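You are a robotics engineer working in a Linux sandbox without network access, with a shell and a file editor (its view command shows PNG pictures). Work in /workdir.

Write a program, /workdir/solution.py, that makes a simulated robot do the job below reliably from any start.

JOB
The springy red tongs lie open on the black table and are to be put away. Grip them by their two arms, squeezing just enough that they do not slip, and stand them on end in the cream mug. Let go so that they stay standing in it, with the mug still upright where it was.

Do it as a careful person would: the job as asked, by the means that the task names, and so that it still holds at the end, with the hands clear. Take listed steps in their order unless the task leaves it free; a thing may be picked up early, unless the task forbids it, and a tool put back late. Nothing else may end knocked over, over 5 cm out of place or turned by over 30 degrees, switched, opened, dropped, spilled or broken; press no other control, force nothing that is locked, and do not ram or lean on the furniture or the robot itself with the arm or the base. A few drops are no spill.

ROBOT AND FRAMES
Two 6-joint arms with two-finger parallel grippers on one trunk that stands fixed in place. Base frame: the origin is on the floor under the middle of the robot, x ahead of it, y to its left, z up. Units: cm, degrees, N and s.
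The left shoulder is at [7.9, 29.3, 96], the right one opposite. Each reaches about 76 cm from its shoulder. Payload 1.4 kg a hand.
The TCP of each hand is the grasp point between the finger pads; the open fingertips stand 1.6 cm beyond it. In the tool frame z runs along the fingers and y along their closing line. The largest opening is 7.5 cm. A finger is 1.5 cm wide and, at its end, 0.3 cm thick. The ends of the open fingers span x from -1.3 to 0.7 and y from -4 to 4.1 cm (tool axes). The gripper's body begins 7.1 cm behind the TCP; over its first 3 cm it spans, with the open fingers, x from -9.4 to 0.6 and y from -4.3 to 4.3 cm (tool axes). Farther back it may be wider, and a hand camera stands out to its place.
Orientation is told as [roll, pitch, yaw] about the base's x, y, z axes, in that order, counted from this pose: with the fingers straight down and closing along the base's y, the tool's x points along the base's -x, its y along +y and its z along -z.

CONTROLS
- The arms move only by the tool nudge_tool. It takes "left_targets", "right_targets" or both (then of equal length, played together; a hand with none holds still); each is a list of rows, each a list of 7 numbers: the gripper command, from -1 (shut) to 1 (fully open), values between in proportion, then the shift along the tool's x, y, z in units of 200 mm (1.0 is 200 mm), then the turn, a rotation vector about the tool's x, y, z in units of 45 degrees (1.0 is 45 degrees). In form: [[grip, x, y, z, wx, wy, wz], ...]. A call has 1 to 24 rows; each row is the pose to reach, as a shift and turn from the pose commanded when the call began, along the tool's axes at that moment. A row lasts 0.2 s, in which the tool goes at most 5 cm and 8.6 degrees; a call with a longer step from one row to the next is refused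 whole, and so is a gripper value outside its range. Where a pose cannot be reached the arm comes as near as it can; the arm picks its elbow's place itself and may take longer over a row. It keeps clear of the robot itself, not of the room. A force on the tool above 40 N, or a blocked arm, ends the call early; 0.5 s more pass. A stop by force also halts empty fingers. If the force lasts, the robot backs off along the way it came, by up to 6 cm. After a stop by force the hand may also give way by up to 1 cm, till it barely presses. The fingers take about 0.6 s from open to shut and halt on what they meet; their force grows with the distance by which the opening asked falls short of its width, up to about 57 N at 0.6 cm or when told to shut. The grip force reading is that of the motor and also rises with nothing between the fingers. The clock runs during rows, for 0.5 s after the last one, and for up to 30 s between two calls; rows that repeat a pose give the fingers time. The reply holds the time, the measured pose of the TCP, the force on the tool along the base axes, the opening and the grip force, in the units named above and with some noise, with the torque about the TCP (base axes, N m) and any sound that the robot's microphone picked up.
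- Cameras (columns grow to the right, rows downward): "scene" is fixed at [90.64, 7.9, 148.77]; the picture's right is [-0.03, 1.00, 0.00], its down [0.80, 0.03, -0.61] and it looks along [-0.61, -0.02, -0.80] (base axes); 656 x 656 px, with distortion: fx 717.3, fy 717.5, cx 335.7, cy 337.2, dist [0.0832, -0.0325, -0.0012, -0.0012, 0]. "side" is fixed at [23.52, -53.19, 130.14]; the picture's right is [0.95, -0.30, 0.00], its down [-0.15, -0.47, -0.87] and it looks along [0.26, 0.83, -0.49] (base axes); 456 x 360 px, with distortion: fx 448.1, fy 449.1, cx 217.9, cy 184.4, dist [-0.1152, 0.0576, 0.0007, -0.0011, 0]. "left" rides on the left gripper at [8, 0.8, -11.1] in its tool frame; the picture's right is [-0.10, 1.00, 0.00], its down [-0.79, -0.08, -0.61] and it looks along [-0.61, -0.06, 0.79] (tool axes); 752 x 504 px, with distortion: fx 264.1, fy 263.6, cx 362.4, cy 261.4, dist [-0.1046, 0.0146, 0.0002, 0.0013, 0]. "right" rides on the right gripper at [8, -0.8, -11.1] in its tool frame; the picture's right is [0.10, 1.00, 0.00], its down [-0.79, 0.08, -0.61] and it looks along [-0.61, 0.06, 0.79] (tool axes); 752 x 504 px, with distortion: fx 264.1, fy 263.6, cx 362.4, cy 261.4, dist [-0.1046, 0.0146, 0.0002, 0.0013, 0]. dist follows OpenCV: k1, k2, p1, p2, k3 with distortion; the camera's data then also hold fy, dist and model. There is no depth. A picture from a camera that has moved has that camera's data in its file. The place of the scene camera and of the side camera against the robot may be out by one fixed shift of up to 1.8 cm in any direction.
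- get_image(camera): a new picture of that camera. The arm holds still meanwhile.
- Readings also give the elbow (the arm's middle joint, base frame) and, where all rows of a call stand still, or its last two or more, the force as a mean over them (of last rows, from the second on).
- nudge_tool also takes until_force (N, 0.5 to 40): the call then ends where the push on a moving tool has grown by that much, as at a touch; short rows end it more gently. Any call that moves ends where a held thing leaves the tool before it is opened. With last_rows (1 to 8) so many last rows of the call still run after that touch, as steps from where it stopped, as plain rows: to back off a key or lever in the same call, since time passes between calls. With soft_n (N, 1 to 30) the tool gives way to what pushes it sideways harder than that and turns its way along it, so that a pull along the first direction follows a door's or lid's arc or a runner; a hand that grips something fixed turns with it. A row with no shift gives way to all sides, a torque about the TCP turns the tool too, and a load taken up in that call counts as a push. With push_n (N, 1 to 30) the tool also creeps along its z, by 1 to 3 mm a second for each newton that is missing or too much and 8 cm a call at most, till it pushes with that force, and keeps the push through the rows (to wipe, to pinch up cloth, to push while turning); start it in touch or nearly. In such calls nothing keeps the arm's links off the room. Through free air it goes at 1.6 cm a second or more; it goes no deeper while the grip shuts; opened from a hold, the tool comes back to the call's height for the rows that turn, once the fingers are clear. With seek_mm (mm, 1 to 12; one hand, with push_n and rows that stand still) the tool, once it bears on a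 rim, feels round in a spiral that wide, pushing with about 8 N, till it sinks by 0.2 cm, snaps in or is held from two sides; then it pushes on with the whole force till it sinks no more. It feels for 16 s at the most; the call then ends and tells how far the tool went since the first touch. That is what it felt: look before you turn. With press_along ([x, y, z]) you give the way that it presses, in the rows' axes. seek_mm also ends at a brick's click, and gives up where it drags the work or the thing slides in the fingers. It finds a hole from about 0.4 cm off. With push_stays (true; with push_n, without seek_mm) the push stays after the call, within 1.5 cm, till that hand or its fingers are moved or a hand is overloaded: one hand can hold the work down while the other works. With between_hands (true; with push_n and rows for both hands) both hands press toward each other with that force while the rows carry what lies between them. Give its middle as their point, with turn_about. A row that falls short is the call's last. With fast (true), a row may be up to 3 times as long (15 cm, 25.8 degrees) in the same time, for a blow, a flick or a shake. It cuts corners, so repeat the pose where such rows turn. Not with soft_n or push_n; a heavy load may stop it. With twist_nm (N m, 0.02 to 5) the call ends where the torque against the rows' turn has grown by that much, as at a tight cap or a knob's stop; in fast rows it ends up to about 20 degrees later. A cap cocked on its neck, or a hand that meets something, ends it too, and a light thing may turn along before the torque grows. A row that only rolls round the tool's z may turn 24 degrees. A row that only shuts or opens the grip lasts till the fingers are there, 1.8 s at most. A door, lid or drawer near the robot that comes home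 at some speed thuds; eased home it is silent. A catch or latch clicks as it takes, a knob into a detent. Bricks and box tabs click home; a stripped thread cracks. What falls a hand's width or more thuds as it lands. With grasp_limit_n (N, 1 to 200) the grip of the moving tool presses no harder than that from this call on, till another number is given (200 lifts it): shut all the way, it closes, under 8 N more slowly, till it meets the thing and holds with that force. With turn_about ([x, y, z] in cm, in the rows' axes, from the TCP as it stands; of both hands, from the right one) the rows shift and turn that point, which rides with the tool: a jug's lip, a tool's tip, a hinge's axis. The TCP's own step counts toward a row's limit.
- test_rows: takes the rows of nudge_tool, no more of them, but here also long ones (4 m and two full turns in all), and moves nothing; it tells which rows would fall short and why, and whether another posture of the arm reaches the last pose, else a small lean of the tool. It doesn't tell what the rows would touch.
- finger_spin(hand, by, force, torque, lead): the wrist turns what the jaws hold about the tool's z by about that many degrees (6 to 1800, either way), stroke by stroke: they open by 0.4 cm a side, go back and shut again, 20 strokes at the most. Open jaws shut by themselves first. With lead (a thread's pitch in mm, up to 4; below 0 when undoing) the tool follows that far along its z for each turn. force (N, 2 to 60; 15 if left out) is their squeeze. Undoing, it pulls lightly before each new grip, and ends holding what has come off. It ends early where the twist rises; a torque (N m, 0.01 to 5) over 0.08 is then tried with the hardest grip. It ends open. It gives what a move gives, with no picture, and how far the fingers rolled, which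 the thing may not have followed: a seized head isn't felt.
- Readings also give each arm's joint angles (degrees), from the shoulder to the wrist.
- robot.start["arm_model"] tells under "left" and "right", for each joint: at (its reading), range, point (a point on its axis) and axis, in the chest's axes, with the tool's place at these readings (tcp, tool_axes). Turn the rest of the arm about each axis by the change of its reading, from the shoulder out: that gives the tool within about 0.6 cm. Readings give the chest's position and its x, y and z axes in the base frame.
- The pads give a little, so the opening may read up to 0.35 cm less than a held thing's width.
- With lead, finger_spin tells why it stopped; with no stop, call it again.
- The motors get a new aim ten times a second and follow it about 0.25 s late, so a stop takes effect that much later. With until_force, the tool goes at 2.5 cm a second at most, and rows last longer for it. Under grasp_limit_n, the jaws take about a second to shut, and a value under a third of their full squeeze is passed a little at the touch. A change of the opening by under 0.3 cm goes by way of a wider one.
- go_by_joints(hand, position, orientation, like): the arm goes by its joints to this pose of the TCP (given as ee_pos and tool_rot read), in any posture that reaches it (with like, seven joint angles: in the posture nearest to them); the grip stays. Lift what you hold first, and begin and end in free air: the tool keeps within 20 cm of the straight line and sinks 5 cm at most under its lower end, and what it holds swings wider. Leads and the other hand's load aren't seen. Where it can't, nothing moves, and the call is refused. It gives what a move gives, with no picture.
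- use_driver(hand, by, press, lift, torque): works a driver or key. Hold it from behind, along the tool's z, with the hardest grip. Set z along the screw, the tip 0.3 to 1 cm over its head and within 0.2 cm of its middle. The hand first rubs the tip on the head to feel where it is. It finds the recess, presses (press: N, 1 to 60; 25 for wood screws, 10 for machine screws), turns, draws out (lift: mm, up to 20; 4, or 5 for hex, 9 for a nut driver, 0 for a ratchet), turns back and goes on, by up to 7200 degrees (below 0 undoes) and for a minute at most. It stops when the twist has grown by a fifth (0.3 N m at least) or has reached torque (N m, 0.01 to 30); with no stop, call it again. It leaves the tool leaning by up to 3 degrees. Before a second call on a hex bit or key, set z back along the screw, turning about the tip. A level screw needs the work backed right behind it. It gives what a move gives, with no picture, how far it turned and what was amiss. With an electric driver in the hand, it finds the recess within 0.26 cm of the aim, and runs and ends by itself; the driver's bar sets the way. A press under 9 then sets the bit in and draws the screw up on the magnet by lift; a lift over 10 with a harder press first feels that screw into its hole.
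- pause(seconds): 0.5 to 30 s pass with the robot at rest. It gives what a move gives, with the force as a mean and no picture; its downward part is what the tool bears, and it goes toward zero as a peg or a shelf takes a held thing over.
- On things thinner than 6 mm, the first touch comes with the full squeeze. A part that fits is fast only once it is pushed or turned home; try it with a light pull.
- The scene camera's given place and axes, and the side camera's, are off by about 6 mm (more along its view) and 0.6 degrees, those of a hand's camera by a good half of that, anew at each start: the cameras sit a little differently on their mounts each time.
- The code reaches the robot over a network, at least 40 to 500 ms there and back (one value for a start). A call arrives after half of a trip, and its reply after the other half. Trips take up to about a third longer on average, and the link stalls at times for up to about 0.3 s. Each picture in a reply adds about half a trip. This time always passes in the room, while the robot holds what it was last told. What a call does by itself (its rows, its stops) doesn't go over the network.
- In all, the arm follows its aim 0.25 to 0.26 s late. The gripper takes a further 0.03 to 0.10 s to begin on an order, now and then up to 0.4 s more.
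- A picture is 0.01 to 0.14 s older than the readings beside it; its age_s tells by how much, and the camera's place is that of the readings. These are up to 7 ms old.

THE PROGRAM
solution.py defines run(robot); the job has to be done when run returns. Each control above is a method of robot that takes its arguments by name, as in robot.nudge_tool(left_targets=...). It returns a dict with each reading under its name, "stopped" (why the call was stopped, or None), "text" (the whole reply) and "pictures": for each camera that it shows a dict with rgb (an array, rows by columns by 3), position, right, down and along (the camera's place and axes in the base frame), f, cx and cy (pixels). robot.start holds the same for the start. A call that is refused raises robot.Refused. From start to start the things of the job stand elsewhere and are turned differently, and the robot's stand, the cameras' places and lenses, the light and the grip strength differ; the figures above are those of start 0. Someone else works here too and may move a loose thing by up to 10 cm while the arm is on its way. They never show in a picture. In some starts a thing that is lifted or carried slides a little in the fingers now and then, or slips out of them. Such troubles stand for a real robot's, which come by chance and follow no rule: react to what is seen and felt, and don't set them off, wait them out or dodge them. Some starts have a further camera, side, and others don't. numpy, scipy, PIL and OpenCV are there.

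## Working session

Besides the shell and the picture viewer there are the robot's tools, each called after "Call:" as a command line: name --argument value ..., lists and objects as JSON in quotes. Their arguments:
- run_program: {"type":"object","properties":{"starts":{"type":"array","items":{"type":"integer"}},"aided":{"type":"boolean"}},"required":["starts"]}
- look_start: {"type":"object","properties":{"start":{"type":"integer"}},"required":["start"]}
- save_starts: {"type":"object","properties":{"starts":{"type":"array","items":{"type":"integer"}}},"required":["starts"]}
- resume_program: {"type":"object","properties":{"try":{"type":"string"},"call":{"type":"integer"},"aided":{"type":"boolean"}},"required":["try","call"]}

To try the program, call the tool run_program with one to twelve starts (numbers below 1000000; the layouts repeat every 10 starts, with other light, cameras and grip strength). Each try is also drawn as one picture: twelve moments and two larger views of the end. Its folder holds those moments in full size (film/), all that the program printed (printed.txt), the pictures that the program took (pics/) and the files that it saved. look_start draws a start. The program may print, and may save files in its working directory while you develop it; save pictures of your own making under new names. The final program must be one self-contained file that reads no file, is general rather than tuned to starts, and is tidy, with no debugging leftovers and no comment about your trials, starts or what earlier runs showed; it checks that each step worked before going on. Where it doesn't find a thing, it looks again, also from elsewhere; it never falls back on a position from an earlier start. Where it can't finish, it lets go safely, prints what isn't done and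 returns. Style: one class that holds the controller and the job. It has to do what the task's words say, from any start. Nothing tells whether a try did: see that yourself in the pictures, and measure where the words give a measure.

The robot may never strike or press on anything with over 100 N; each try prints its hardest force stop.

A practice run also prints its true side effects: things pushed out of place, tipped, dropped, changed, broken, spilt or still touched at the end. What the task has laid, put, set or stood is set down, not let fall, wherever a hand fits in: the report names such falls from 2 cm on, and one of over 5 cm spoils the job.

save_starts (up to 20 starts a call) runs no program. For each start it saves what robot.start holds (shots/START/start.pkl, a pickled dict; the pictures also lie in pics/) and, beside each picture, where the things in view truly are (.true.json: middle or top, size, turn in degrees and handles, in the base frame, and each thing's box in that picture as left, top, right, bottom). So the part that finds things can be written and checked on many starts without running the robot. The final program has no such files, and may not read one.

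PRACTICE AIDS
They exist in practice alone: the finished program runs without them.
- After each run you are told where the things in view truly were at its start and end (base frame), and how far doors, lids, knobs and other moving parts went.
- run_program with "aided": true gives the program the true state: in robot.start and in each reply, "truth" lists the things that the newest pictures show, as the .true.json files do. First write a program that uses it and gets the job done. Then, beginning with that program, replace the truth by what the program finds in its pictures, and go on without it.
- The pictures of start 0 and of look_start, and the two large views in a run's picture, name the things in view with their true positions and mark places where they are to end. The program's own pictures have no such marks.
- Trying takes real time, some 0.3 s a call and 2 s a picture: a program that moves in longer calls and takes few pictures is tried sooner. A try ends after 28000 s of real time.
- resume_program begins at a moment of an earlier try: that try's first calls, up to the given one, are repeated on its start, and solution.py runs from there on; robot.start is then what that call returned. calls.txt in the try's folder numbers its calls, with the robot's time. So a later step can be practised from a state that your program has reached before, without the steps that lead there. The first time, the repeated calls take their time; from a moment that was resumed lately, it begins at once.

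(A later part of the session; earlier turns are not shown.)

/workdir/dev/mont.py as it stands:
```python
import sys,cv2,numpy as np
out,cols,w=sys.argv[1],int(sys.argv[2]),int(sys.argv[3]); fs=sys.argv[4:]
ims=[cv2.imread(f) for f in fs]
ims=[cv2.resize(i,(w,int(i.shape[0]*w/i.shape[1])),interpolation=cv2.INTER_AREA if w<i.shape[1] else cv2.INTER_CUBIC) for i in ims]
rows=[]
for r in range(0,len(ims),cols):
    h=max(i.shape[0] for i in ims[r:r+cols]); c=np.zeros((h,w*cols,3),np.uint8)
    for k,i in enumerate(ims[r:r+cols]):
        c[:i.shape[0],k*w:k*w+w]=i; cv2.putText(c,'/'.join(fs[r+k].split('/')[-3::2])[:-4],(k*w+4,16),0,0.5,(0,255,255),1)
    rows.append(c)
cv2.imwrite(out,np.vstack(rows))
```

```bash
cd /workdir && sed -n 830,1237p solution.py
```

```text
        self.robot = robot
        self.readings = dict(robot.start)
        self.cameras = list(robot.start["pictures"])
        self.arms = {hand: make_arm(robot.start, hand) for hand in OTHER}
        self.aim = {hand: self.pose(hand) for hand in OTHER}
        self.opening = dict.fromkeys(OTHER, FULL_OPENING)
        self.mount = {hand: -0.01 * (MOUNT_SHIFTS ** 2).sum(1) for hand in OTHER}
        self.squeeze = SQUEEZE
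        self.tongs = self.mug = self.table = None
        self.stood = None     # pose of the tongs while they may be standing in the mug
        self.held = None      # while they are gripped: the hand, its pose in their frame, where it took them

    # ------------------------------------------------------------ moving

    def pose(self, hand):
        return (np.array(self.readings[f"{hand}_ee_pos"], float),
                turn("xyz", *self.readings[f"{hand}_tool_rot"]) @ FINGERS_DOWN)

    def angles(self, hand):
        return np.array(self.readings[f"{hand}_joint angles"], float)[JOINTS]

    def play(self, hand, poses, openings=None, **options):
        """Send the hand's aim through these poses; False if the robot refused, stopped or fell far short."""
        steps = list(zip(poses, [self.opening[hand]] * len(poses) if openings is None else openings))
        while steps:
            batch, steps = steps[:24], steps[24:]
            origin, axes = self.aim[hand]
            rows = np.array([[2 * opening / FULL_OPENING - 1, *((position - origin) @ axes / 20),
                              *(spin_of(axes.T @ rotation) / 45)] for (position, rotation), opening in batch])
            try:
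                self.readings.update(self.robot.nudge_tool(**{f"{hand}_targets": rows.tolist()}, **options))
            except self.robot.Refused:
                return False
            self.aim[hand], self.opening[hand] = batch[-1]
            if self.readings["stopped"] or distance(self.aim[hand], self.pose(hand)) > 5:
                self.aim[hand] = self.pose(hand)
                return False
        return True

    def reach(self, hand, pose, tries=3, pace=1.2):
        """Go straight to a pose, moving the aim on by what the soft joints leave the hand short of it."""
        for attempt in range(tries):
            (position, rotation), (aim, aim_rotation) = self.pose(hand), self.aim[hand]
            shift, twist = pose[0] - position, spin_of(pose[1] @ rotation.T)
            if attempt and np.linalg.norm(shift) < 0.2 and np.linalg.norm(twist) < 1:
                break
            shares = np.linspace(0, 1, int(distance(pose, (position, rotation)) / pace) + 2)[1:]
            if not self.play(hand, [(aim + share * shift, spin(share * twist) @ aim_rotation) for share in shares]):
                return False
        return True

    def rise(self, hand):
        """Draw a hand that is low over the table back along its fingers."""
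        pose = self.pose(hand)
        by = HOVER - (pose[0][2] - TABLE_Z - 2)
        if by > 1:
            self.reach(hand, backed(pose, by), tries=1)

    def travel(self, hand, pose):
        """Go to a pose by a way that is clear of the table, the mug and the other arm."""
        arm, loads = self.arms[hand], dict.fromkeys(OTHER)
        if self.held is not None:
            loads[self.held.hand] = inverse(self.held.grip)
        centres, radii = arm_balls(self.arms[OTHER[hand]], self.angles(OTHER[hand]), loads[OTHER[hand]])
        if self.stood is not None:
            centres = np.vstack([centres, place(TONGS_BALLS[:, :3], self.stood)])
            radii = np.r_[radii, TONGS_BALLS[:, 3]]
        start, (goal, slack) = self.angles(hand), backward(arm, pose)
        if np.abs(goal - start).max() < 2:
            return True
        way = plan_route(arm, start, goal, self.mug, (centres, radii), loads[hand]) if slack > 0 else None
        if way is None:
            return False
        positions, rotations = forward(arm, way)[0]
        effort = np.r_[0, np.cumsum(distance((positions[1:], rotations[1:]), (positions[:-1], rotations[:-1])))]
        pace = 3.4 if loads[hand] is None else 2.2
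        stops = np.linspace(0, effort[-1], int(effort[-1] / pace) + 2)
        rows = np.stack([np.interp(stops, effort, joint) for joint in way.T], -1)
        poses = list(zip(*forward(arm, rows)[0]))
        return self.play(hand, [halfway(self.aim[hand], poses[0]), *poses])

    def station(self, hand, spot=PARK):
        """Take a hand to its parking place or to one of the lookouts."""
        x, y, z, pitch, yaw = spot
        side = self.arms[hand].side
        return self.travel(hand, (np.array([x, side * y, z], float), turn("yz", -pitch, side * yaw) @ FINGERS_DOWN))

    # ------------------------------------------------------------ gripping

    def set_fingers(self, hand, opening):
        if opening != self.opening[hand]:
            self.play(hand, [self.aim[hand]], [opening])

    def shut(self, hand):
        """Close the fingers lightly, and harder by small steps only until the arms lie flat on the pads."""
        squeeze = self.squeeze
        for _ in range(12):
            before = self.readings[f"{hand}_opening"]
            self.play(hand, [self.aim[hand]] * 3, [0.0] * 3, grasp_limit_n=squeeze)
            opening = self.readings[f"{hand}_opening"]
            if abs(opening - before) < 0.08:
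                if opening < TONGS_SHUT + 0.1 or squeeze >= MOST_SQUEEZE:
                    break
                squeeze += 1.0

    def holding(self):
        """Whether the fingers are as far apart as the squeezed tongs are wide."""
        return self.held is not None and 0.9 < self.readings[f"{self.held.hand}_opening"] < 2.8

    def held_tongs(self):
        """Where the held tongs should be by the readings, and the angle of their arms."""
        spread = max(0.0, self.readings[f"{self.held.hand}_opening"] - TONGS_SHUT) / 2
        return chain(self.pose(self.held.hand), inverse(self.held.grip)), np.degrees(spread / GRIP_AT)

    def let_go(self):
        """Open the fingers slowly, so that the tongs' spring doesn't fling them."""
        hand, self.held = self.held.hand, None
        openings = np.linspace(self.readings[f"{hand}_opening"] + 0.5, LOOSE_OPENING, 8)
        self.play(hand, [self.aim[hand]] * len(openings), openings)

    # ------------------------------------------------------------ looking

    def look(self, camera):
        """A new view; a hand's camera is first lined up with the fingers that it sees."""
        self.readings.update(self.robot.get_image(camera=camera))
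        if camera not in OTHER:
            return make_view(self.readings["pictures"][camera])
        tool, opening = self.pose(camera), self.readings[f"{camera}_opening"]
        view = make_view(self.readings["pictures"][camera], tool[0])
        if opening > LOOSE_OPENING - 0.5:
            self.mount[camera] += mount_scores(view, tool, opening)
        view.origin += tool[1] @ MOUNT_SHIFTS[self.mount[camera].argmax()]
        return view

    def look_round(self, but=None):
        return {camera: self.look(camera) for camera in self.cameras if camera != but}

    def sight_mugs(self, views):
        near = self.mug and self.mug.xy
        return [sighting for view in views if (sighting := sight_mug(view, near))]

    def find_mug(self, views):
        """Bring the mug's place up to date; False if these pictures don't show it upright."""
        mug = (measure_mug(self.sight_mugs(views))
               or measure_mug([sighting for view in views if (sighting := sight_mug(view))]))
        self.mug = mug or self.mug
        return mug is not None

    def survey(self):
        """Find the lying tongs and the mug, moving the hands and their cameras about if need be."""
        self.tongs, mug_seen = None, False
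        for spot in (None, PARK, *LOOKOUTS):
            for hand in OTHER if spot else ():
                self.set_fingers(hand, FULL_OPENING)
                self.station(hand, spot)
            views = list(self.look_round().values())
            mug_seen |= self.find_mug(views)
            sightings = [(seen.count * (1 if view.tcp is None else 0.6), seen.pose)
                         for view in views if (seen := measure_lying_tongs(view))]
            if sightings:
                self.tongs = max(sightings, key=lambda sighting: sighting[0])[1]
            if self.tongs is not None and mug_seen:
                nearest = min(self.mug.xy[0] - MUG_RADIUS, place(TONGS_BALLS[:, :3], self.tongs)[:, 0].min())
                self.table = self.table or table_survey(views, nearest - 3)
                return True
        return False

    # ------------------------------------------------------------ the steps

    def approach(self):
        """Choose a hand and a grip, and bring that hand over the tongs where it sees them lie."""
        for _ in range(4):
            plan = (plan_pick(self.arms, self.tongs, self.mug, self.table)
                    or plan_pick(self.arms, self.tongs, self.mug, self.table, least_slack=1.5))
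            if plan is None:
                return None
            hand, tool = plan.hand, chain(self.tongs, grip_pose(*plan.grip))
            self.station(OTHER[hand])
            self.set_fingers(hand, ready_opening(plan.grip[2]))
            if not self.travel(hand, backed(tool, HOVER)):
                return None
            views = self.look_round()
            self.find_mug(list(views.values()))
            plan.seen = measure_lying_tongs(views[hand], self.tongs)
            if plan.seen is None:
                return None
            drift, self.tongs = apart(plan.seen.pose, self.tongs), plan.seen.pose
            if drift < 3 and np.isfinite(grip_cost(self.arms[hand], self.tongs, [plan.grip], self.mug, 1.0)):
                return plan
        return None

    def tip_onto_edge(self, plan):
        """Push tongs that lie on one arm over to the roomier side, so that both arms can be gripped."""
        hand, seen = plan.hand, plan.seen
        along, across, _ = seen.pose[1].T
        tool = shifted(backed(chain(seen.pose, grip_pose(*plan.grip)), 1.0), 2 * along)
        gap = self.opening[hand] / 2 - 0.8
        ways = [np.outer([0, gap, gap + 2, gap + 4.5], side * across) + np.outer([0, 0, 1.2, 1.5], UP)
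                for side in (1, -1)]
        for shift in min(ways, key=lambda way: strain(self.arms[hand], shifted(tool, way), self.mug, 1.0, 0.0).sum()):
            if not self.reach(hand, as_read(shifted(tool, shift), seen.error)):
                break
        self.rise(hand)

    def straddle(self, plan):
        """Lower the open fingers round the two arms, looking on the way; the last sighting, or None if amiss."""
        hand, seen, grip, back = plan.hand, plan.seen, grip_pose(*plan.grip), 3.2
        for _ in range(5):
            arrived = self.reach(hand, as_read(backed(chain(seen.pose, grip), back), seen.error))
            before, seen = seen, measure_lying_tongs(self.look(hand), seen.pose)
            if not arrived or seen is None or seen.on_one_arm or apart(seen.pose, before.pose) > 2:
                return None
            if not back:
                return seen
            off = chain(inverse(chain(seen.pose, grip)), as_true(self.pose(hand), seen.error))[0]
            if abs(off[1]) < (self.opening[hand] - LOOSE_OPENING) / 2 + 0.35:
                back = 0.0
        return None

    def deepen(self, plan, seen):
        """Narrow the fingers of a leaning hand and sink it into the room that this leaves under the lower one."""
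        sink = min(0.06 * abs(plan.grip[2]), 0.6)
        if sink:
            self.set_fingers(plan.hand, SNUG_OPENING)
            tool = backed(chain(seen.pose, grip_pose(*plan.grip)), -sink)
            self.reach(plan.hand, as_read(tool, seen.error), tries=2)

    def pick_up(self, plan):
        """Grip the tongs by their two arms and lift them; whether they came along."""
        hand, seen = plan.hand, self.straddle(plan)
        if seen is not None:
            self.deepen(plan, seen)
            self.shut(hand)
            self.held = SimpleNamespace(hand=hand, grip=grip_pose(*plan.grip[:2], 0),
                                        taken_at=self.pose(hand), in_mug=False)
            if not self.holding():
                self.let_go()
        self.rise(hand)
        return self.holding()

    def lay_down(self):
        """Lay the held tongs on the table: turned to suit the next grip, or else where they were taken."""
        hand, grip = self.held.hand, self.held.grip
        if self.held.in_mug:
            self.reach(hand, shifted(self.pose(hand), (MUG_HEIGHT + 2) * UP), tries=1)
        self.find_mug(list(self.look_round().values()))
        rest = plan_rest(self.arms, hand, grip, self.mug, self.table, self.pose(hand)[0])
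        spots = [chain(rest.pose, grip)] if np.isfinite(rest.cost) else []
        for tool in spots + [self.held.taken_at]:
            if self.holding() and self.travel(hand, backed(tool, HOVER)):
                self.reach(hand, backed(tool, 3.0))
                self.reach(hand, backed(tool, 0.1))
                break
        else:
            if self.holding():
                gap = room_gap(arm_balls(self.arms[hand], self.angles(hand), inverse(grip)), self.mug)
                self.reach(hand, shifted(self.pose(hand), -max(gap, 0) * UP), tries=1)
        if self.holding():
            self.let_go()
            self.rise(hand)

    def note_loss(self):
        """The tongs have slipped out: back away from where they may be, and squeeze harder next time."""
        hand, self.squeeze = self.held.hand, min(self.squeeze + 2, MOST_SQUEEZE)
        self.stood = upright(self.mug.xy, 0, 0, MUG_FLOOR)
        self.let_go()
        self.reach(hand, backed(self.pose(hand), RETREAT), tries=1)

    def see_held(self, stand):
        """Measure the held tongs against the mug, and learn from that how they sit in the fingers.

        The free hand takes its camera to further sides until the pictures together fix their place.
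        """
        hand, free = self.held.hand, OTHER[self.held.hand]
        views, seen = list(self.look_round(but=hand).values()), None
        sightings = self.sight_mugs(views)
        for looks_left in (2, 1, 0):
            mug = measure_mug(sightings, self.mug.xy)
            if mug is not None:
                self.mug, seen = mug, measure_over_mug(mug, *self.held_tongs(), 0.3 if stand.fixed else 1.0) or seen
            if seen is not None and (stand.fixed or seen.two_sided) or not looks_left:
                break
            self.watch(free, stand.busy, [view.origin for view in views if view.tcp is not None]
                       + [s.view.origin for s in sightings if s.view.tcp is None])
            views.append(self.look(free))
            sightings += self.sight_mugs(views[-1:])
        if seen is not None:
            stand.fixed, self.held.grip = True, chain(inverse(seen.pose), self.pose(hand))
        return seen

    def watch(self, hand, busy, seen_from):
        """Bring this hand's camera to where it sees the mug past the busy balls, from another side than these."""
        pose = plan_watch(self.arms[hand], self.mug, busy, np.reshape(seen_from, (-1, 3)))
        if pose is not None:
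            self.set_fingers(hand, FULL_OPENING)
            self.travel(hand, pose)

    def carry_to_mug(self):
        """Bring the held tongs, heads down, over the mug, and the other hand to watch; the plan or None."""
        hand, grip, arm = self.held.hand, self.held.grip, self.arms[self.held.hand]
        stand = plan_stand(arm, grip, self.mug, least_slack=2.0)
        if not np.isfinite(stand.cost):
            return None
        low = chain(upright(self.mug.xy, stand.heading, stand.lean, MUG_FLOOR), grip)
        high = shifted(low, (MUG_HEIGHT + RIM_GAP - MUG_FLOOR) * UP)
        self.station(OTHER[hand])
        if not self.travel(hand, high) or not self.holding():
            return None
        centres, radii = arm_balls(arm, np.array([backward(arm, pose)[0] for pose in (low, high)]))
        stand.xy, stand.busy = self.mug.xy, (centres.reshape(-1, 3), np.tile(radii, 2))
        stand.fixed = False
        self.watch(OTHER[hand], stand.busy, [self.robot.start["pictures"]["scene"]["position"]])
        return stand

    def lower_into_mug(self):
        """Line the heads up with the mug and lower them to its floor, looking after every move."""
        hand, arm = self.held.hand, self.arms[self.held.hand]
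        self.find_mug(list(self.look_round(but=hand).values()))
        stand, above, touches = self.carry_to_mug(), MUG_HEIGHT + RIM_GAP / 2, 0
        for _ in range(14):
            seen = self.see_held(stand) if stand is not None and self.holding() else None
            if seen is None:
                return None
            if seen.aside < 2.0 and seen.tilt < 20 and seen.height < MUG_FLOOR + min(0.5 * touches, 1.5):
                return seen
            clear = seen.height > MUG_HEIGHT + 1
            if clear and np.linalg.norm(self.mug.xy - stand.xy) > 3:
                stand = self.carry_to_mug()
                continue
            aim = plan_stand(arm, self.held.grip, self.mug, 1.0, stand.heading)
            if not np.isfinite(aim.cost):
                return None
            if clear:
                lined_up = seen.aside < 1.0 and seen.tilt < abs(aim.lean) + 6
                goal, touches = upright(self.mug.xy, aim.heading, aim.lean, 3.0 if lined_up else above), 0
                self.held.in_mug = lined_up
            elif seen.aside > 2.6:
                goal = shifted(seen.pose, (above - seen.height) * UP)
            else:
                goal, touches = upright(self.mug.xy, aim.heading, aim.lean, MUG_FLOOR + 0.1), touches + 1
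            stand.fixed = self.reach(hand, chain(goal, self.held.grip), tries=1 if touches else 3)
        return None

    def release_in_mug(self, seen):
        """Let go of the standing tongs and draw the open hand away from them."""
        hand, self.stood = self.held.hand, seen.pose
        self.let_go()
        self.set_fingers(hand, FULL_OPENING)
        self.reach(hand, withdrawn(self.pose(hand)), tries=1, pace=0.8)

    def stand_in_mug(self):
        """With both hands clear, whether the tongs are seen standing in the upright mug."""
        for hand in OTHER:
            self.station(hand)
        views = list(self.look_round().values())
        for hand in (None, *OTHER):
            if hand is not None:
                busy = arm_balls(self.arms[OTHER[hand]], self.angles(OTHER[hand]))
                self.watch(hand, busy, [view.origin for view in views if view.tcp is None])
                views.append(self.look(hand))
                self.station(hand)
            if self.find_mug(views) and seen_standing(self.mug, self.stood):
                return True
        return False

    def attempt(self):
        """One go at the job, from the tongs as they lie to letting go in the mug; what is amiss if it fails."""
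        plan = self.approach()
        if plan is None:
            return "no hand could be brought over the tongs"
        self.stood = None
        if plan.seen.on_one_arm:
            self.tip_onto_edge(plan)
            return "the tongs lie on one arm, where they can't be gripped by both"
        if not self.pick_up(plan):
            return "the tongs could not be picked up"
        if not plan.direct:
            return "the tongs could not be gripped so that they reach the mug"
        seen = self.lower_into_mug()
        if seen is None:
            return "the tongs could not be lowered into the mug"
        self.release_in_mug(seen)
        return "the tongs were let go in the mug, but are not seen standing in it"

    def work(self):
        """Try until the tongs are seen standing in the mug; None then, else what is amiss."""
        amiss = []
        for _ in range(ATTEMPTS):
            if not self.survey():
                return "; ".join(amiss + ["the lying tongs and the upright mug were not both found"])
            amiss = [self.attempt()]
            if self.holding():
                self.lay_down()
            if self.held is not None:
                self.note_loss()
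            if self.stood is not None and self.stand_in_mug():
                return None
        return amiss[0]

    def run(self):
        amiss = self.work()
        for hand in OTHER:
            self.station(hand)
        print("Done: the tongs stand in the mug." if amiss is None else f"Not done: {amiss}.")


def run(robot):
    TongsJob(robot).run()
```

```bash
cd /workdir && python3 dev/mont.py /tmp/end024.png 4 480 runs/024_*/film/11_*.png && for d in runs/024_*; do echo $d; cat $d/printed.txt; done
```

```text
runs/024_start1100
Done: the tongs stand in the mug.
runs/024_start1101
Done: the tongs stand in the mug.
runs/024_start1102
Done: the tongs stand in the mug.
runs/024_start1103
Done: the tongs stand in the mug.
runs/024_start1104
Done: the tongs stand in the mug.
runs/024_start1105
Done: the tongs stand in the mug.
runs/024_start1106
Done: the tongs stand in the mug.
runs/024_start1107
Done: the tongs stand in the mug.
runs/024_start1108
Done: the tongs stand in the mug.
runs/024_start1109
Done: the tongs stand in the mug.
```

View /tmp/end024.png

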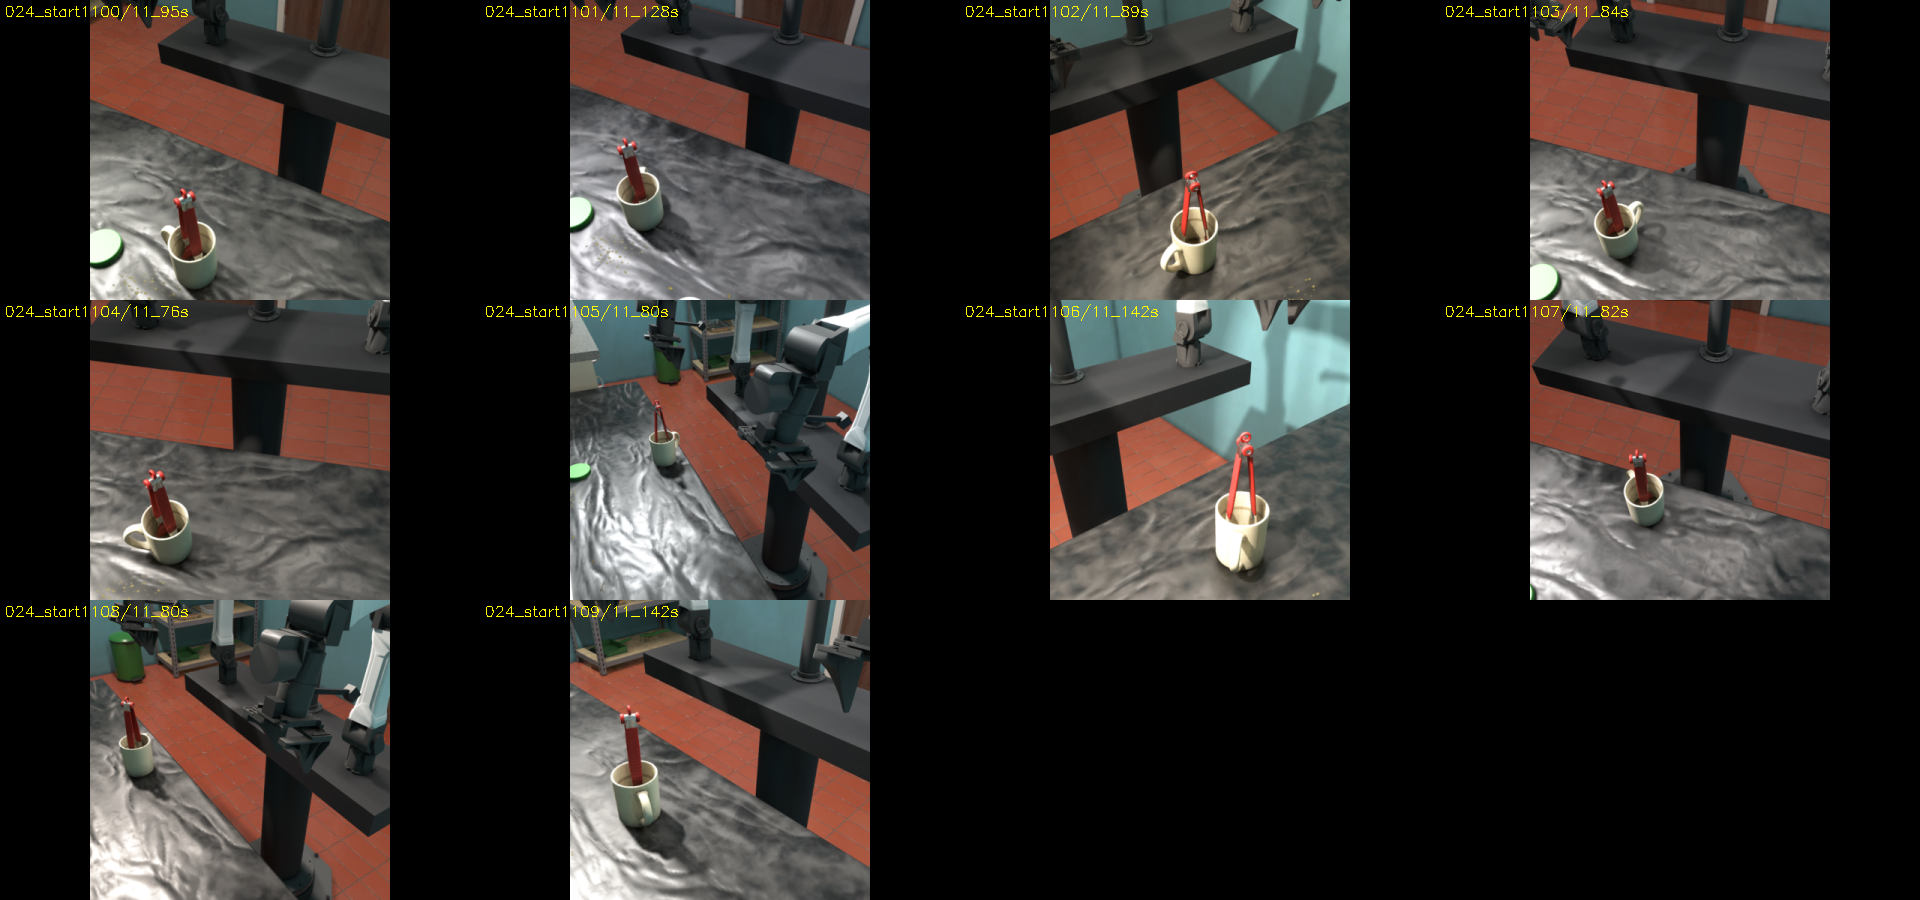

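Call:
run_program --starts '[20310,31421,42532,53643,64754,75865,86976,97087,108198,219209,330313,441426]'

```text
start 20310: the program ran to its end; ended at 69 s after 55 calls; force stops 0; side effects: none; picture: runs/025_start20310/film.png
truly, at the start (base frame, cm): tongs middle [45.7, 6.9, 77.5], turned 53.0 degrees; used mug top [65.8, 4.1, 76.7], turned -97.0 degrees; mug middle [65.6, 2.3, 80.7], turned -97.0 degrees; leaf crumb middle [71.5, 22.0, 76.1], turned 30.0 degrees; stalk end middle [70.2, 29.8, 76.1], turned 60.0 degrees; small screw lid middle [71.0, -14.0, 76.7], turned -90.0 degrees; leaf crumb middle [75.0, 12.0, 76.1], turned -80.0 degrees
truly, at the end (base frame, cm): tongs middle [65.3, 3.1, 86.9], turned 124.0 degrees; used mug top [65.8, 4.1, 76.7], turned -97.0 degrees
truly, parts that move: scale tare button slides from 0 (shut) to 2 (open) mm: -0 at the start, -0 to -0 on the way, -0 at the end; scale power button slides from 0 (shut) to 2 (open) mm: -0 at the start, -0 to -0 on the way, -0 at the end; syrup pump slides from 0 (shut) to 13 (open) mm: -0 at the start, -0 to -0 on the way, -0 at the end
Done: the tongs stand in the mug.

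start 31421: the program ran to its end; ended at 124 s after 87 calls; force stops 0; side effects: none; picture: runs/025_start31421/film.png
truly, at the start (base frame, cm): tongs middle [58.2, 11.5, 77.5], turned 173.0 degrees; used mug top [59.5, -6.0, 76.7], turned -149.0 degrees; mug middle [58.0, -6.9, 80.7], turned -149.0 degrees
truly, at the end (base frame, cm): tongs middle [59.0, -6.7, 87.0], turned -131.0 degrees; used mug top [59.5, -6.0, 76.7], turned -149.0 degrees; stalk end middle [65.2, 24.8, 76.1], turned 60.0 degrees; mug middle [58.0, -6.9, 80.7], turned -149.0 degrees; small screw lid middle [66.0, -19.0, 76.7], turned -90.0 degrees
truly, parts that move: scale tare button slides from 0 (shut) to 2 (open) mm: -0 at the start, -0 to -0 on the way, -0 at the end; syrup pump slides from 0 (shut) to 13 (open) mm: -0 at the start, -0 to -0 on the way, -0 at the end; scale power button slides from 0 (shut) to 2 (open) mm: -0 at the start, -0 to -0 on the way, -0 at the end
Done: the tongs stand in the mug.

start 42532: the program ran to its end; ended at 81 s after 61 calls; force stops 0; side effects: none; picture: runs/025_start42532/film.png
truly, at the start (base frame, cm): tongs middle [57.3, -2.6, 77.5], turned -78.0 degrees; used mug top [60.6, -20.8, 76.7], turned -77.0 degrees; mug middle [61.0, -22.6, 80.7], turned -77.0 degrees
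truly, at the end (base frame, cm): tongs middle [61.4, -21.6, 86.9], turned 110.0 degrees; used mug top [60.6, -20.8, 76.7], turned -77.0 degrees; mug middle [61.0, -22.6, 80.7], turned -77.0 degrees
truly, parts that move: scale tare button slides from 0 (shut) to 2 (open) mm: -0 at the start, -0 to -0 on the way, -0 at the end; scale power button slides from 0 (shut) to 2 (open) mm: -0 at the start, -0 to -0 on the way, -0 at the end; syrup pump slides from 0 (shut) to 13 (open) mm: -0 at the start, -0 to -0 on the way, -0 at the end
Done: the tongs stand in the mug.

start 53643: the program ran to its end; ended at 97 s after 57 calls; force stops 0; side effects: none; picture: runs/025_start53643/film.png
truly, at the start (base frame, cm): tongs middle [50.5, 13.2, 77.5], turned 48.0 degrees; used mug top [63.1, -7.3, 76.7], turned 160.0 degrees; mug middle [61.4, -6.7, 80.7], turned 160.0 degrees
truly, at the end (base frame, cm): tongs middle [62.5, -8.0, 87.0], turned -142.0 degrees; used mug top [63.1, -7.3, 76.7], turned 160.0 degrees
truly, parts that move: syrup pump slides from 0 (shut) to 13 (open) mm: -0 at the start, -0 to -0 on the way, -0 at the end
Done: the tongs stand in the mug.

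start 64754: the program ran to its end; ended at 98 s after 68 calls; force stops 0; side effects: none; picture: runs/025_start64754/film.png
truly, at the start (base frame, cm): tongs middle [59.7, 13.9, 77.5], turned 93.0 degrees; used mug top [63.1, -6.9, 76.7], turned -69.0 degrees; mug middle [63.7, -8.6, 80.7], turned -69.0 degrees
truly, at the end (base frame, cm): tongs middle [62.7, -7.9, 87.0], turned 143.0 degrees; used mug top [63.1, -6.9, 76.7], turned -69.0 degrees
truly, parts that move: scale tare button slides from 0 (shut) to 2 (open) mm: -0 at the start, -0 to -0 on the way, -0 at the end; scale power button slides from 0 (shut) to 2 (open) mm: -0 at the start, -0 to -0 on the way, -0 at the end; syrup pump slides from 0 (shut) to 13 (open) mm: -0 at the start, -0 to -0 on the way, -0 at the end
Done: the tongs stand in the mug.

start 75865: the program ran to its end; ended at 90 s after 60 calls; force stops 0; side effects: none; picture: runs/025_start75865/film.png
truly, at the start (base frame, cm): tongs middle [60.1, 12.8, 77.5], turned -121.0 degrees; used mug top [44.4, -13.8, 76.7], turned -151.0 degrees; mug middle [42.8, -14.7, 80.7], turned -151.0 degrees
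truly, at the end (base frame, cm): tongs middle [43.4, -14.2, 86.9], turned 7.0 degrees; used mug top [44.4, -13.8, 76.7], turned -151.0 degrees; mug middle [42.8, -14.7, 80.7], turned -151.0 degrees
truly, parts that move: scale tare button slides from 0 (shut) to 2 (open) mm: -0 at the start, -0 to -0 on the way, -0 at the end; scale power button slides from 0 (shut) to 2 (open) mm: -0 at the start, -0 to -0 on the way, -0 at the end; syrup pump slides from 0 (shut) to 13 (open) mm: -0 at the start, -0 to -0 on the way, -0 at the end
Done: the tongs stand in the mug.

start 86976: the program ran to its end; ended at 147 s after 89 calls; force stops 0; side effects: none; picture: runs/025_start86976/film.png
truly, at the start (base frame, cm): tongs middle [54.1, 16.0, 77.5], turned 144.0 degrees; mug middle [58.6, -1.1, 80.7], turned -51.0 degrees
truly, at the end (base frame, cm): tongs middle [56.9, -0.6, 86.9], turned 162.0 degrees; used mug top [57.5, 0.3, 76.7], turned -51.0 degrees
truly, parts that move: scale tare button slides from 0 (shut) to 2 (open) mm: -0 at the start, -0 to -0 on the way, -0 at the end; scale power button slides from 0 (shut) to 2 (open) mm: -0 at the start, -0 to -0 on the way, -0 at the end; syrup pump slides from 0 (shut) to 13 (open) mm: -0 at the start, -0 to -0 on the way, -0 at the end
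Done: the tongs stand in the mug.

start 97087: the program ran to its end; ended at 99 s after 69 calls; force stops 0; side effects: none; picture: runs/025_start97087/film.png
truly, at the start (base frame, cm): tongs middle [44.9, 11.7, 77.5], turned -158.0 degrees; mug middle [39.8, -3.7, 80.7], turned -129.0 degrees; small screw lid middle [66.0, -19.0, 76.7], turned -90.0 degrees
truly, at the end (base frame, cm): tongs middle [39.9, -2.6, 86.9], turned 82.0 degrees; used mug top [40.9, -2.3, 76.7], turned -129.0 degrees; mug middle [39.8, -3.7, 80.7], turned -129.0 degrees; small screw lid middle [66.0, -19.0, 76.7], turned -90.0 degrees
truly, parts that move: scale tare button slides from 0 (shut) to 2 (open) mm: -0 at the start, -0 to -0 on the way, -0 at the end; scale power button slides from 0 (shut) to 2 (open) mm: -0 at the start, -0 to -0 on the way, -0 at the end
Done: the tongs stand in the mug.

start 108198: the program ran to its end; ended at 114 s after 61 calls; force stops 0; side effects: none; picture: runs/025_start108198/film.png
truly, at the start (base frame, cm): tongs middle [45.4, 11.1, 77.5], turned -147.0 degrees; used mug top [47.4, -10.9, 76.7], turned -136.0 degrees; mug middle [46.1, -12.2, 80.7], turned -136.0 degrees; small screw lid middle [71.0, -14.0, 76.7], turned -90.0 degrees; open packing jar middle [77.5, -21.5, 81.2], turned -75.0 degrees
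truly, at the end (base frame, cm): tongs middle [46.6, -11.7, 86.9], turned 76.0 degrees; used mug top [47.4, -10.9, 76.7], turned -136.0 degrees; mug middle [46.1, -12.2, 80.7], turned -136.0 degrees
truly, parts that move: scale tare button slides from 0 (shut) to 2 (open) mm: -0 at the start, -0 to -0 on the way, -0 at the end; scale power button slides from 0 (shut) to 2 (open) mm: -0 at the start, -0 to -0 on the way, -0 at the end
Done: the tongs stand in the mug.

start 219209: the program ran to its end; ended at 115 s after 87 calls; force stops 0; side effects: none; picture: runs/025_start219209/film.png
truly, at the start (base frame, cm): tongs middle [53.1, 19.8, 77.5], turned 158.0 degrees; mug middle [52.2, 5.0, 80.7], turned 70.0 degrees; stalk end middle [65.2, 29.8, 76.1], turned 60.0 degrees; leaf crumb middle [67.2, 36.0, 76.1], turned -40.0 degrees; small screw lid middle [66.0, -14.0, 76.7], turned -90.0 degrees
truly, at the end (base frame, cm): tongs middle [51.1, 2.4, 87.0], turned -121.0 degrees; used mug top [51.6, 3.3, 76.7], turned 70.0 degrees; mug middle [52.2, 5.0, 80.7], turned 70.0 degrees; stalk end middle [65.2, 29.8, 76.1], turned 60.0 degrees; stalk end middle [63.9, 49.1, 76.1], turned -55.0 degrees; leaf crumb middle [67.2, 36.0, 76.1], turned -40.0 degrees
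truly, parts that move: scale tare button slides from 0 (shut) to 2 (open) mm: -0 at the start, -0 to -0 on the way, -0 at the end; scale power button slides from 0 (shut) to 2 (open) mm: -0 at the start, -0 to -0 on the way, -0 at the end; syrup pump slides from 0 (shut) to 13 (open) mm: -0 at the start, -0 to -0 on the way, -0 at the end
Done: the tongs stand in the mug.

start 330313: the program ran to its end; ended at 164 s after 98 calls; force stops 0; side effects: none; picture: runs/025_start330313/film.png
truly, at the start (base frame, cm): tongs middle [50.5, 13.2, 77.5], turned 48.0 degrees; used mug top [63.1, -7.3, 76.7], turned 160.0 degrees; mug middle [61.4, -6.7, 80.7], turned 160.0 degrees
truly, at the end (base frame, cm): tongs middle [62.5, -8.2, 86.9], turned -28.0 degrees; used mug top [63.1, -7.3, 76.7], turned 160.0 degrees
truly, parts that move: scale tare button slides from 0 (shut) to 2 (open) mm: -0 at the start, -0 to -0 on the way, -0 at the end; syrup pump slides from 0 (shut) to 13 (open) mm: -0 at the start, -0 to -0 on the way, -0 at the end; scale power button slides from 0 (shut) to 2 (open) mm: -0 at the start, -0 to -0 on the way, -0 at the end
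Done: the tongs stand in the mug.

start 441426: the program ran to its end; ended at 125 s after 91 calls; force stops 0; side effects: none; picture: runs/025_start441426/film.png
truly, at the start (base frame, cm): tongs middle [54.1, 16.0, 77.5], turned 144.0 degrees; used mug top [57.5, 0.3, 76.7], turned -51.0 degrees; mug middle [58.6, -1.1, 80.7], turned -51.0 degrees
truly, at the end (base frame, cm): tongs middle [56.8, -0.5, 86.9], turned 167.0 degrees; used mug top [57.5, 0.3, 76.7], turned -51.0 degrees
truly, parts that move: scale tare button slides from 0 (shut) to 2 (open) mm: -0 at the start, -0 to -0 on the way, -0 at the end; syrup pump slides from 0 (shut) to 13 (open) mm: -0 at the start, -0 to -0 on the way, -0 at the end; scale power button slides from 0 (shut) to 2 (open) mm: -0 at the start, -0 to -0 on the way, -0 at the end
Done: the tongs stand in the mug.
```

```bash
cd /workdir && python3 dev/mont.py /tmp/end025.png 4 480 runs/025_*/film/11_*.png && cat runs/025_start330313/calls.txt | cut -c1-170
```

```text
1 0.2 s get_image
2 0.8 s get_image
3 1.5 s get_image
4 2.2 s get_image
5 6.9 s nudge_tool
6 8.1 s nudge_tool
7 13.6 s nudge_tool
8 13.9 s get_image
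9 14.5 s get_image
10 15.2 s get_image
11 15.9 s get_image
12 18.6 s nudge_tool
13 19.6 s nudge_tool
14 20.6 s nudge_tool
15 20.9 s get_image
16 22.8 s nudge_tool
17 23.8 s nudge_tool
18 24.1 s get_image
19 29.8 s nudge_tool
20 31.2 s nudge_tool
21 32.6 s nudge_tool
22 34.0 s nudge_tool
23 35.4 s nudge_tool
24 38.1 s nudge_tool
25 38.4 s get_image
26 39.0 s get_image
27 39.7 s get_image
28 45.9 s nudge_tool
29 48.7 s nudge_tool
30 52.5 s nudge_tool
31 52.9 s get_image
32 53.5 s get_image
33 54.2 s get_image
34 56.1 s get_image
35 56.8 s get_image
36 57.5 s get_image
37 58.1 s get_image
38 64.5 s nudge_tool
39 68.7 s nudge_tool
40 70.9 s nudge_tool
41 72.0 s nudge_tool
42 73.4 s nudge_tool
43 76.8 s nudge_tool
44 79.4 s nudge_tool
45 79.7 s get_image
46 80.3 s get_image
47 81.1 s get_image
48 81.8 s get_image
49 87.5 s nudge_tool
50 88.7 s nudge_tool
51 91.3 s nudge_tool
52 91.6 s get_image
53 92.2 s get_image
54 93.0 s get_image
55 93.7 s get_image
56 96.6 s nudge_tool
57 97.6 s nudge_tool
58 98.6 s nudge_tool
59 98.9 s get_image
60 100.8 s nudge_tool
61 101.8 s nudge_tool
62 102.1 s get_image
63 108.0 s nudge_tool
64 109.4 s nudge_tool
65 110.8 s nudge_tool
66 112.2 s nudge_tool
67 113.7 s nudge_tool
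68 116.5 s nudge_tool
69 116.8 s get_image
70 117.4 s get_image
71 118.0 s get_image
72 124.2 s nudge_tool
73 127.2 s nudge_tool
74 131.1 s nudge_tool
75 131.4 s get_image
76 132.0 s get_image
77 132.7 s get_image
78 134.9 s nudge_tool
79 135.2 s get_image
80 135.8 s get_image
81 136.6 s get_image
82 140.0 s nudge_tool
83 140.3 s get_image
84 140.9 s get_image
85 141.6 s get_image
86 144.1 s nudge_tool
87 144.4 s get_image
88 144.9 s get_image
89 145.6 s get_image
90 149.3 s nudge_tool
91 150.6 s nudge_tool
92 153.6 s nudge_tool
93 158.0 s nudge_tool
94 161.8 s nudge_tool
95 162.1 s get_image
96 162.7 s get_image
97 163.5 s get_image
98 164.1 s get_image
```

View /tmp/end025.png

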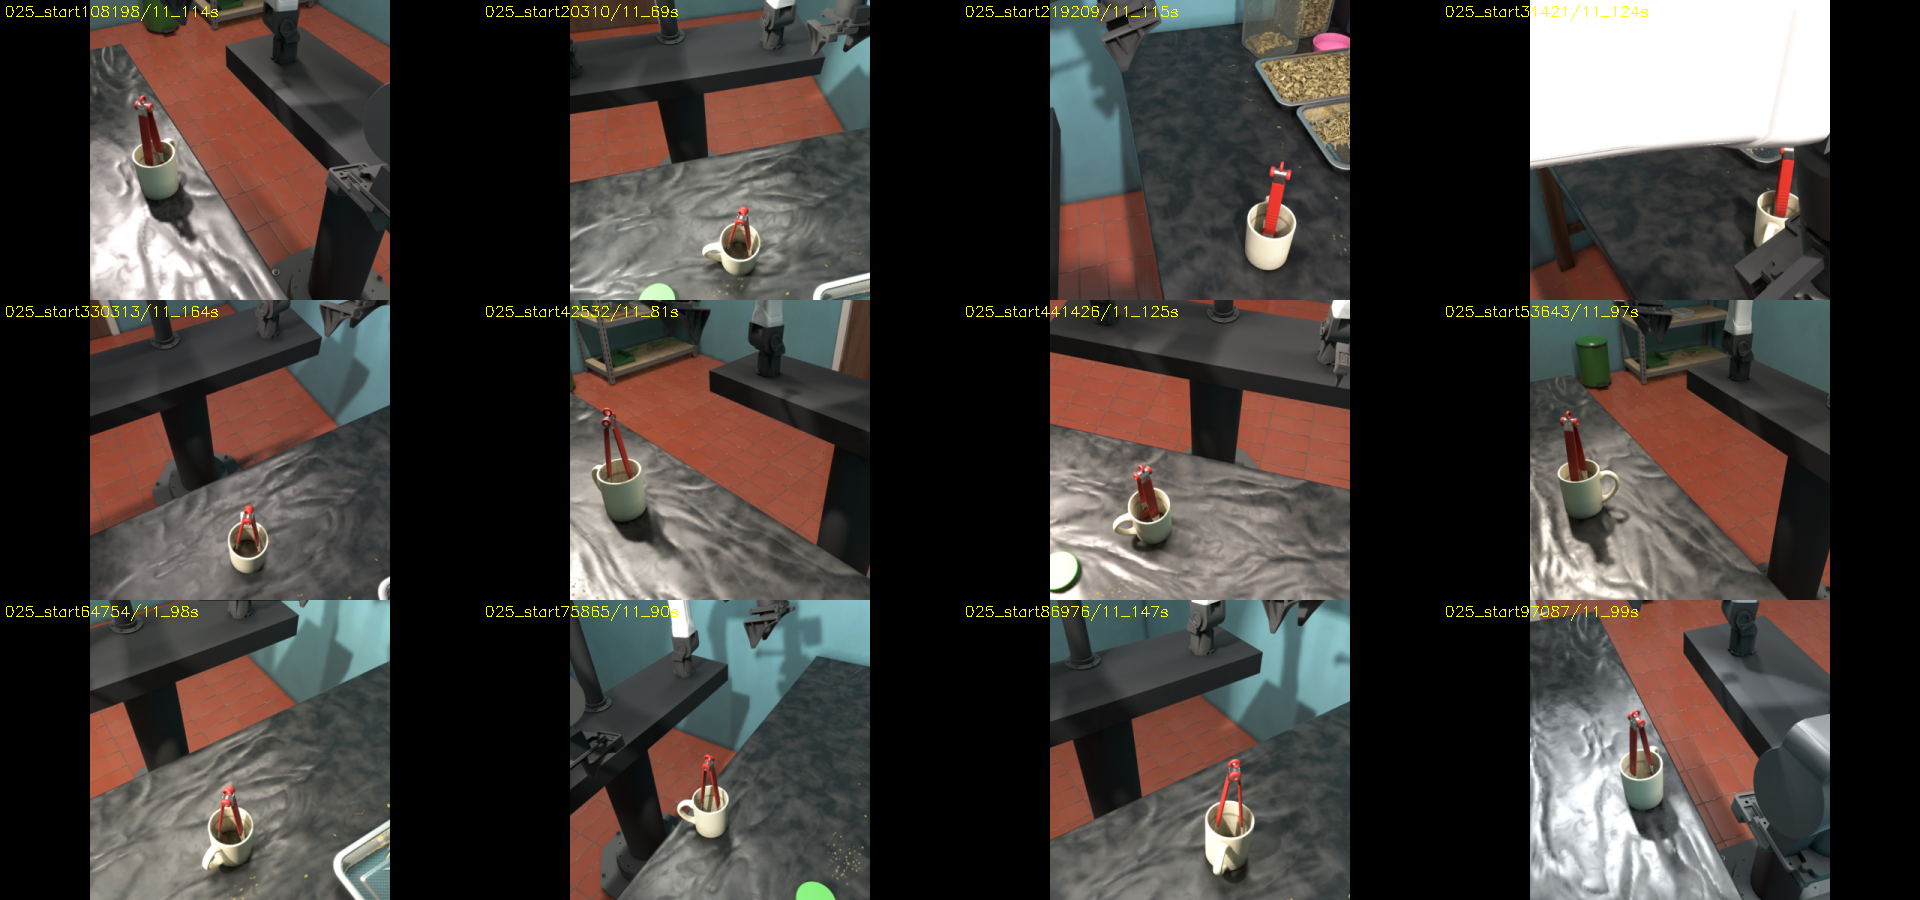

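View /workdir/runs/025_start330313/film.png

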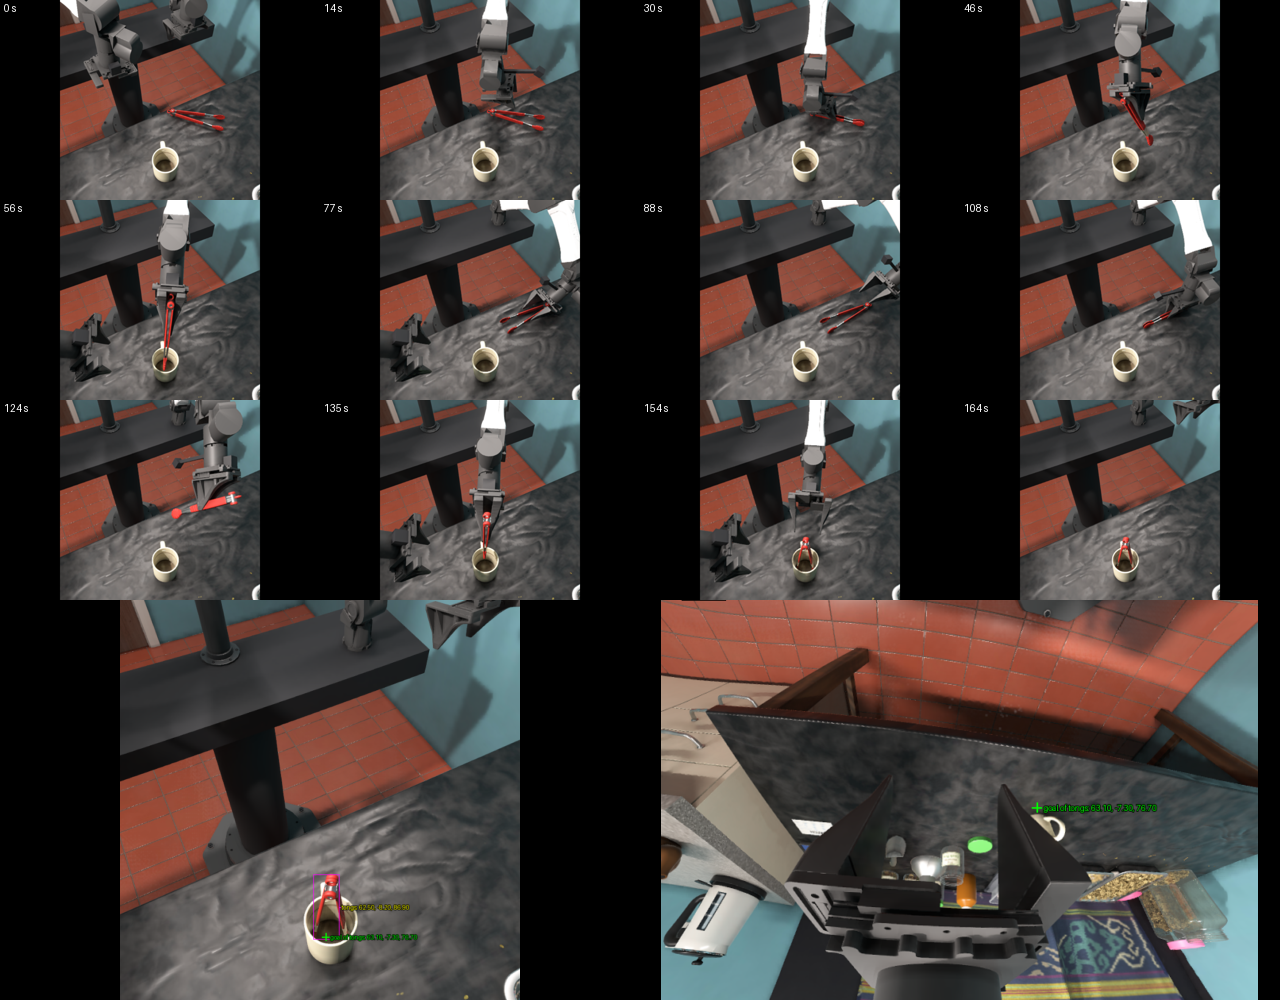

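```bash
cd /workdir && ls runs/025_start330313/pics | grep png | tr '\n' ' '; echo; ls runs/025_start330313/film; for d in runs/024_* runs/025_*; do echo $d $(wc -l < $d/calls.txt) $(tail -1 $d/calls.txt); done
```

```text
000_left.png 000_right.png 000_scene.png 000_side.png 001_scene.png 002_right.png 003_left.png 004_side.png 010_scene.png 011_right.png 012_left.png 013_side.png 018_left.png 021_left.png 030_scene.png 031_right.png 032_side.png 038_scene.png 039_right.png 040_side.png 041_scene.png 042_right.png 043_left.png 044_side.png 055_scene.png 056_right.png 057_left.png 058_side.png 063_scene.png 064_right.png 065_left.png 066_side.png 071_left.png 074_left.png 083_scene.png 084_right.png 085_side.png 091_scene.png 092_right.png 093_side.png 095_scene.png 096_right.png 097_side.png 099_scene.png 100_right.png 101_side.png 103_scene.png 104_right.png 105_side.png 113_scene.png 114_right.png 115_left.png 116_side.png 
00_0s.png
01_14s.png
02_30s.png
03_46s.png
04_56s.png
05_77s.png
06_88s.png
07_108s.png
08_124s.png
09_135s.png
10_154s.png
11_164s.png
runs/024_start1100 58 58 94.6 s get_image
runs/024_start1101 90 90 127.4 s get_image
runs/024_start1102 60 60 89.0 s get_image
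runs/024_start1103 58 58 83.7 s get_image
runs/024_start1104 60 60 76.4 s get_image
runs/024_start1105 62 62 80.2 s get_image
runs/024_start1106 91 91 141.4 s get_image
runs/024_start1107 58 58 81.8 s get_image
runs/024_start1108 55 55 80.3 s get_image
runs/024_start1109 83 83 141.8 s get_image
runs/025_start108198 61 61 113.5 s get_image
runs/025_start20310 55 55 69.3 s get_image
runs/025_start219209 87 87 114.7 s get_image
runs/025_start31421 87 87 124.0 s get_image
runs/025_start330313 98 98 164.1 s get_image
runs/025_start42532 61 61 80.8 s get_image
runs/025_start441426 91 91 125.0 s get_image
runs/025_start53643 57 57 96.1 s get_image
runs/025_start64754 68 68 97.9 s get_image
runs/025_start75865 60 60 89.8 s get_image
runs/025_start86976 89 89 147.0 s get_image
runs/025_start97087 69 69 98.7 s get_image
```

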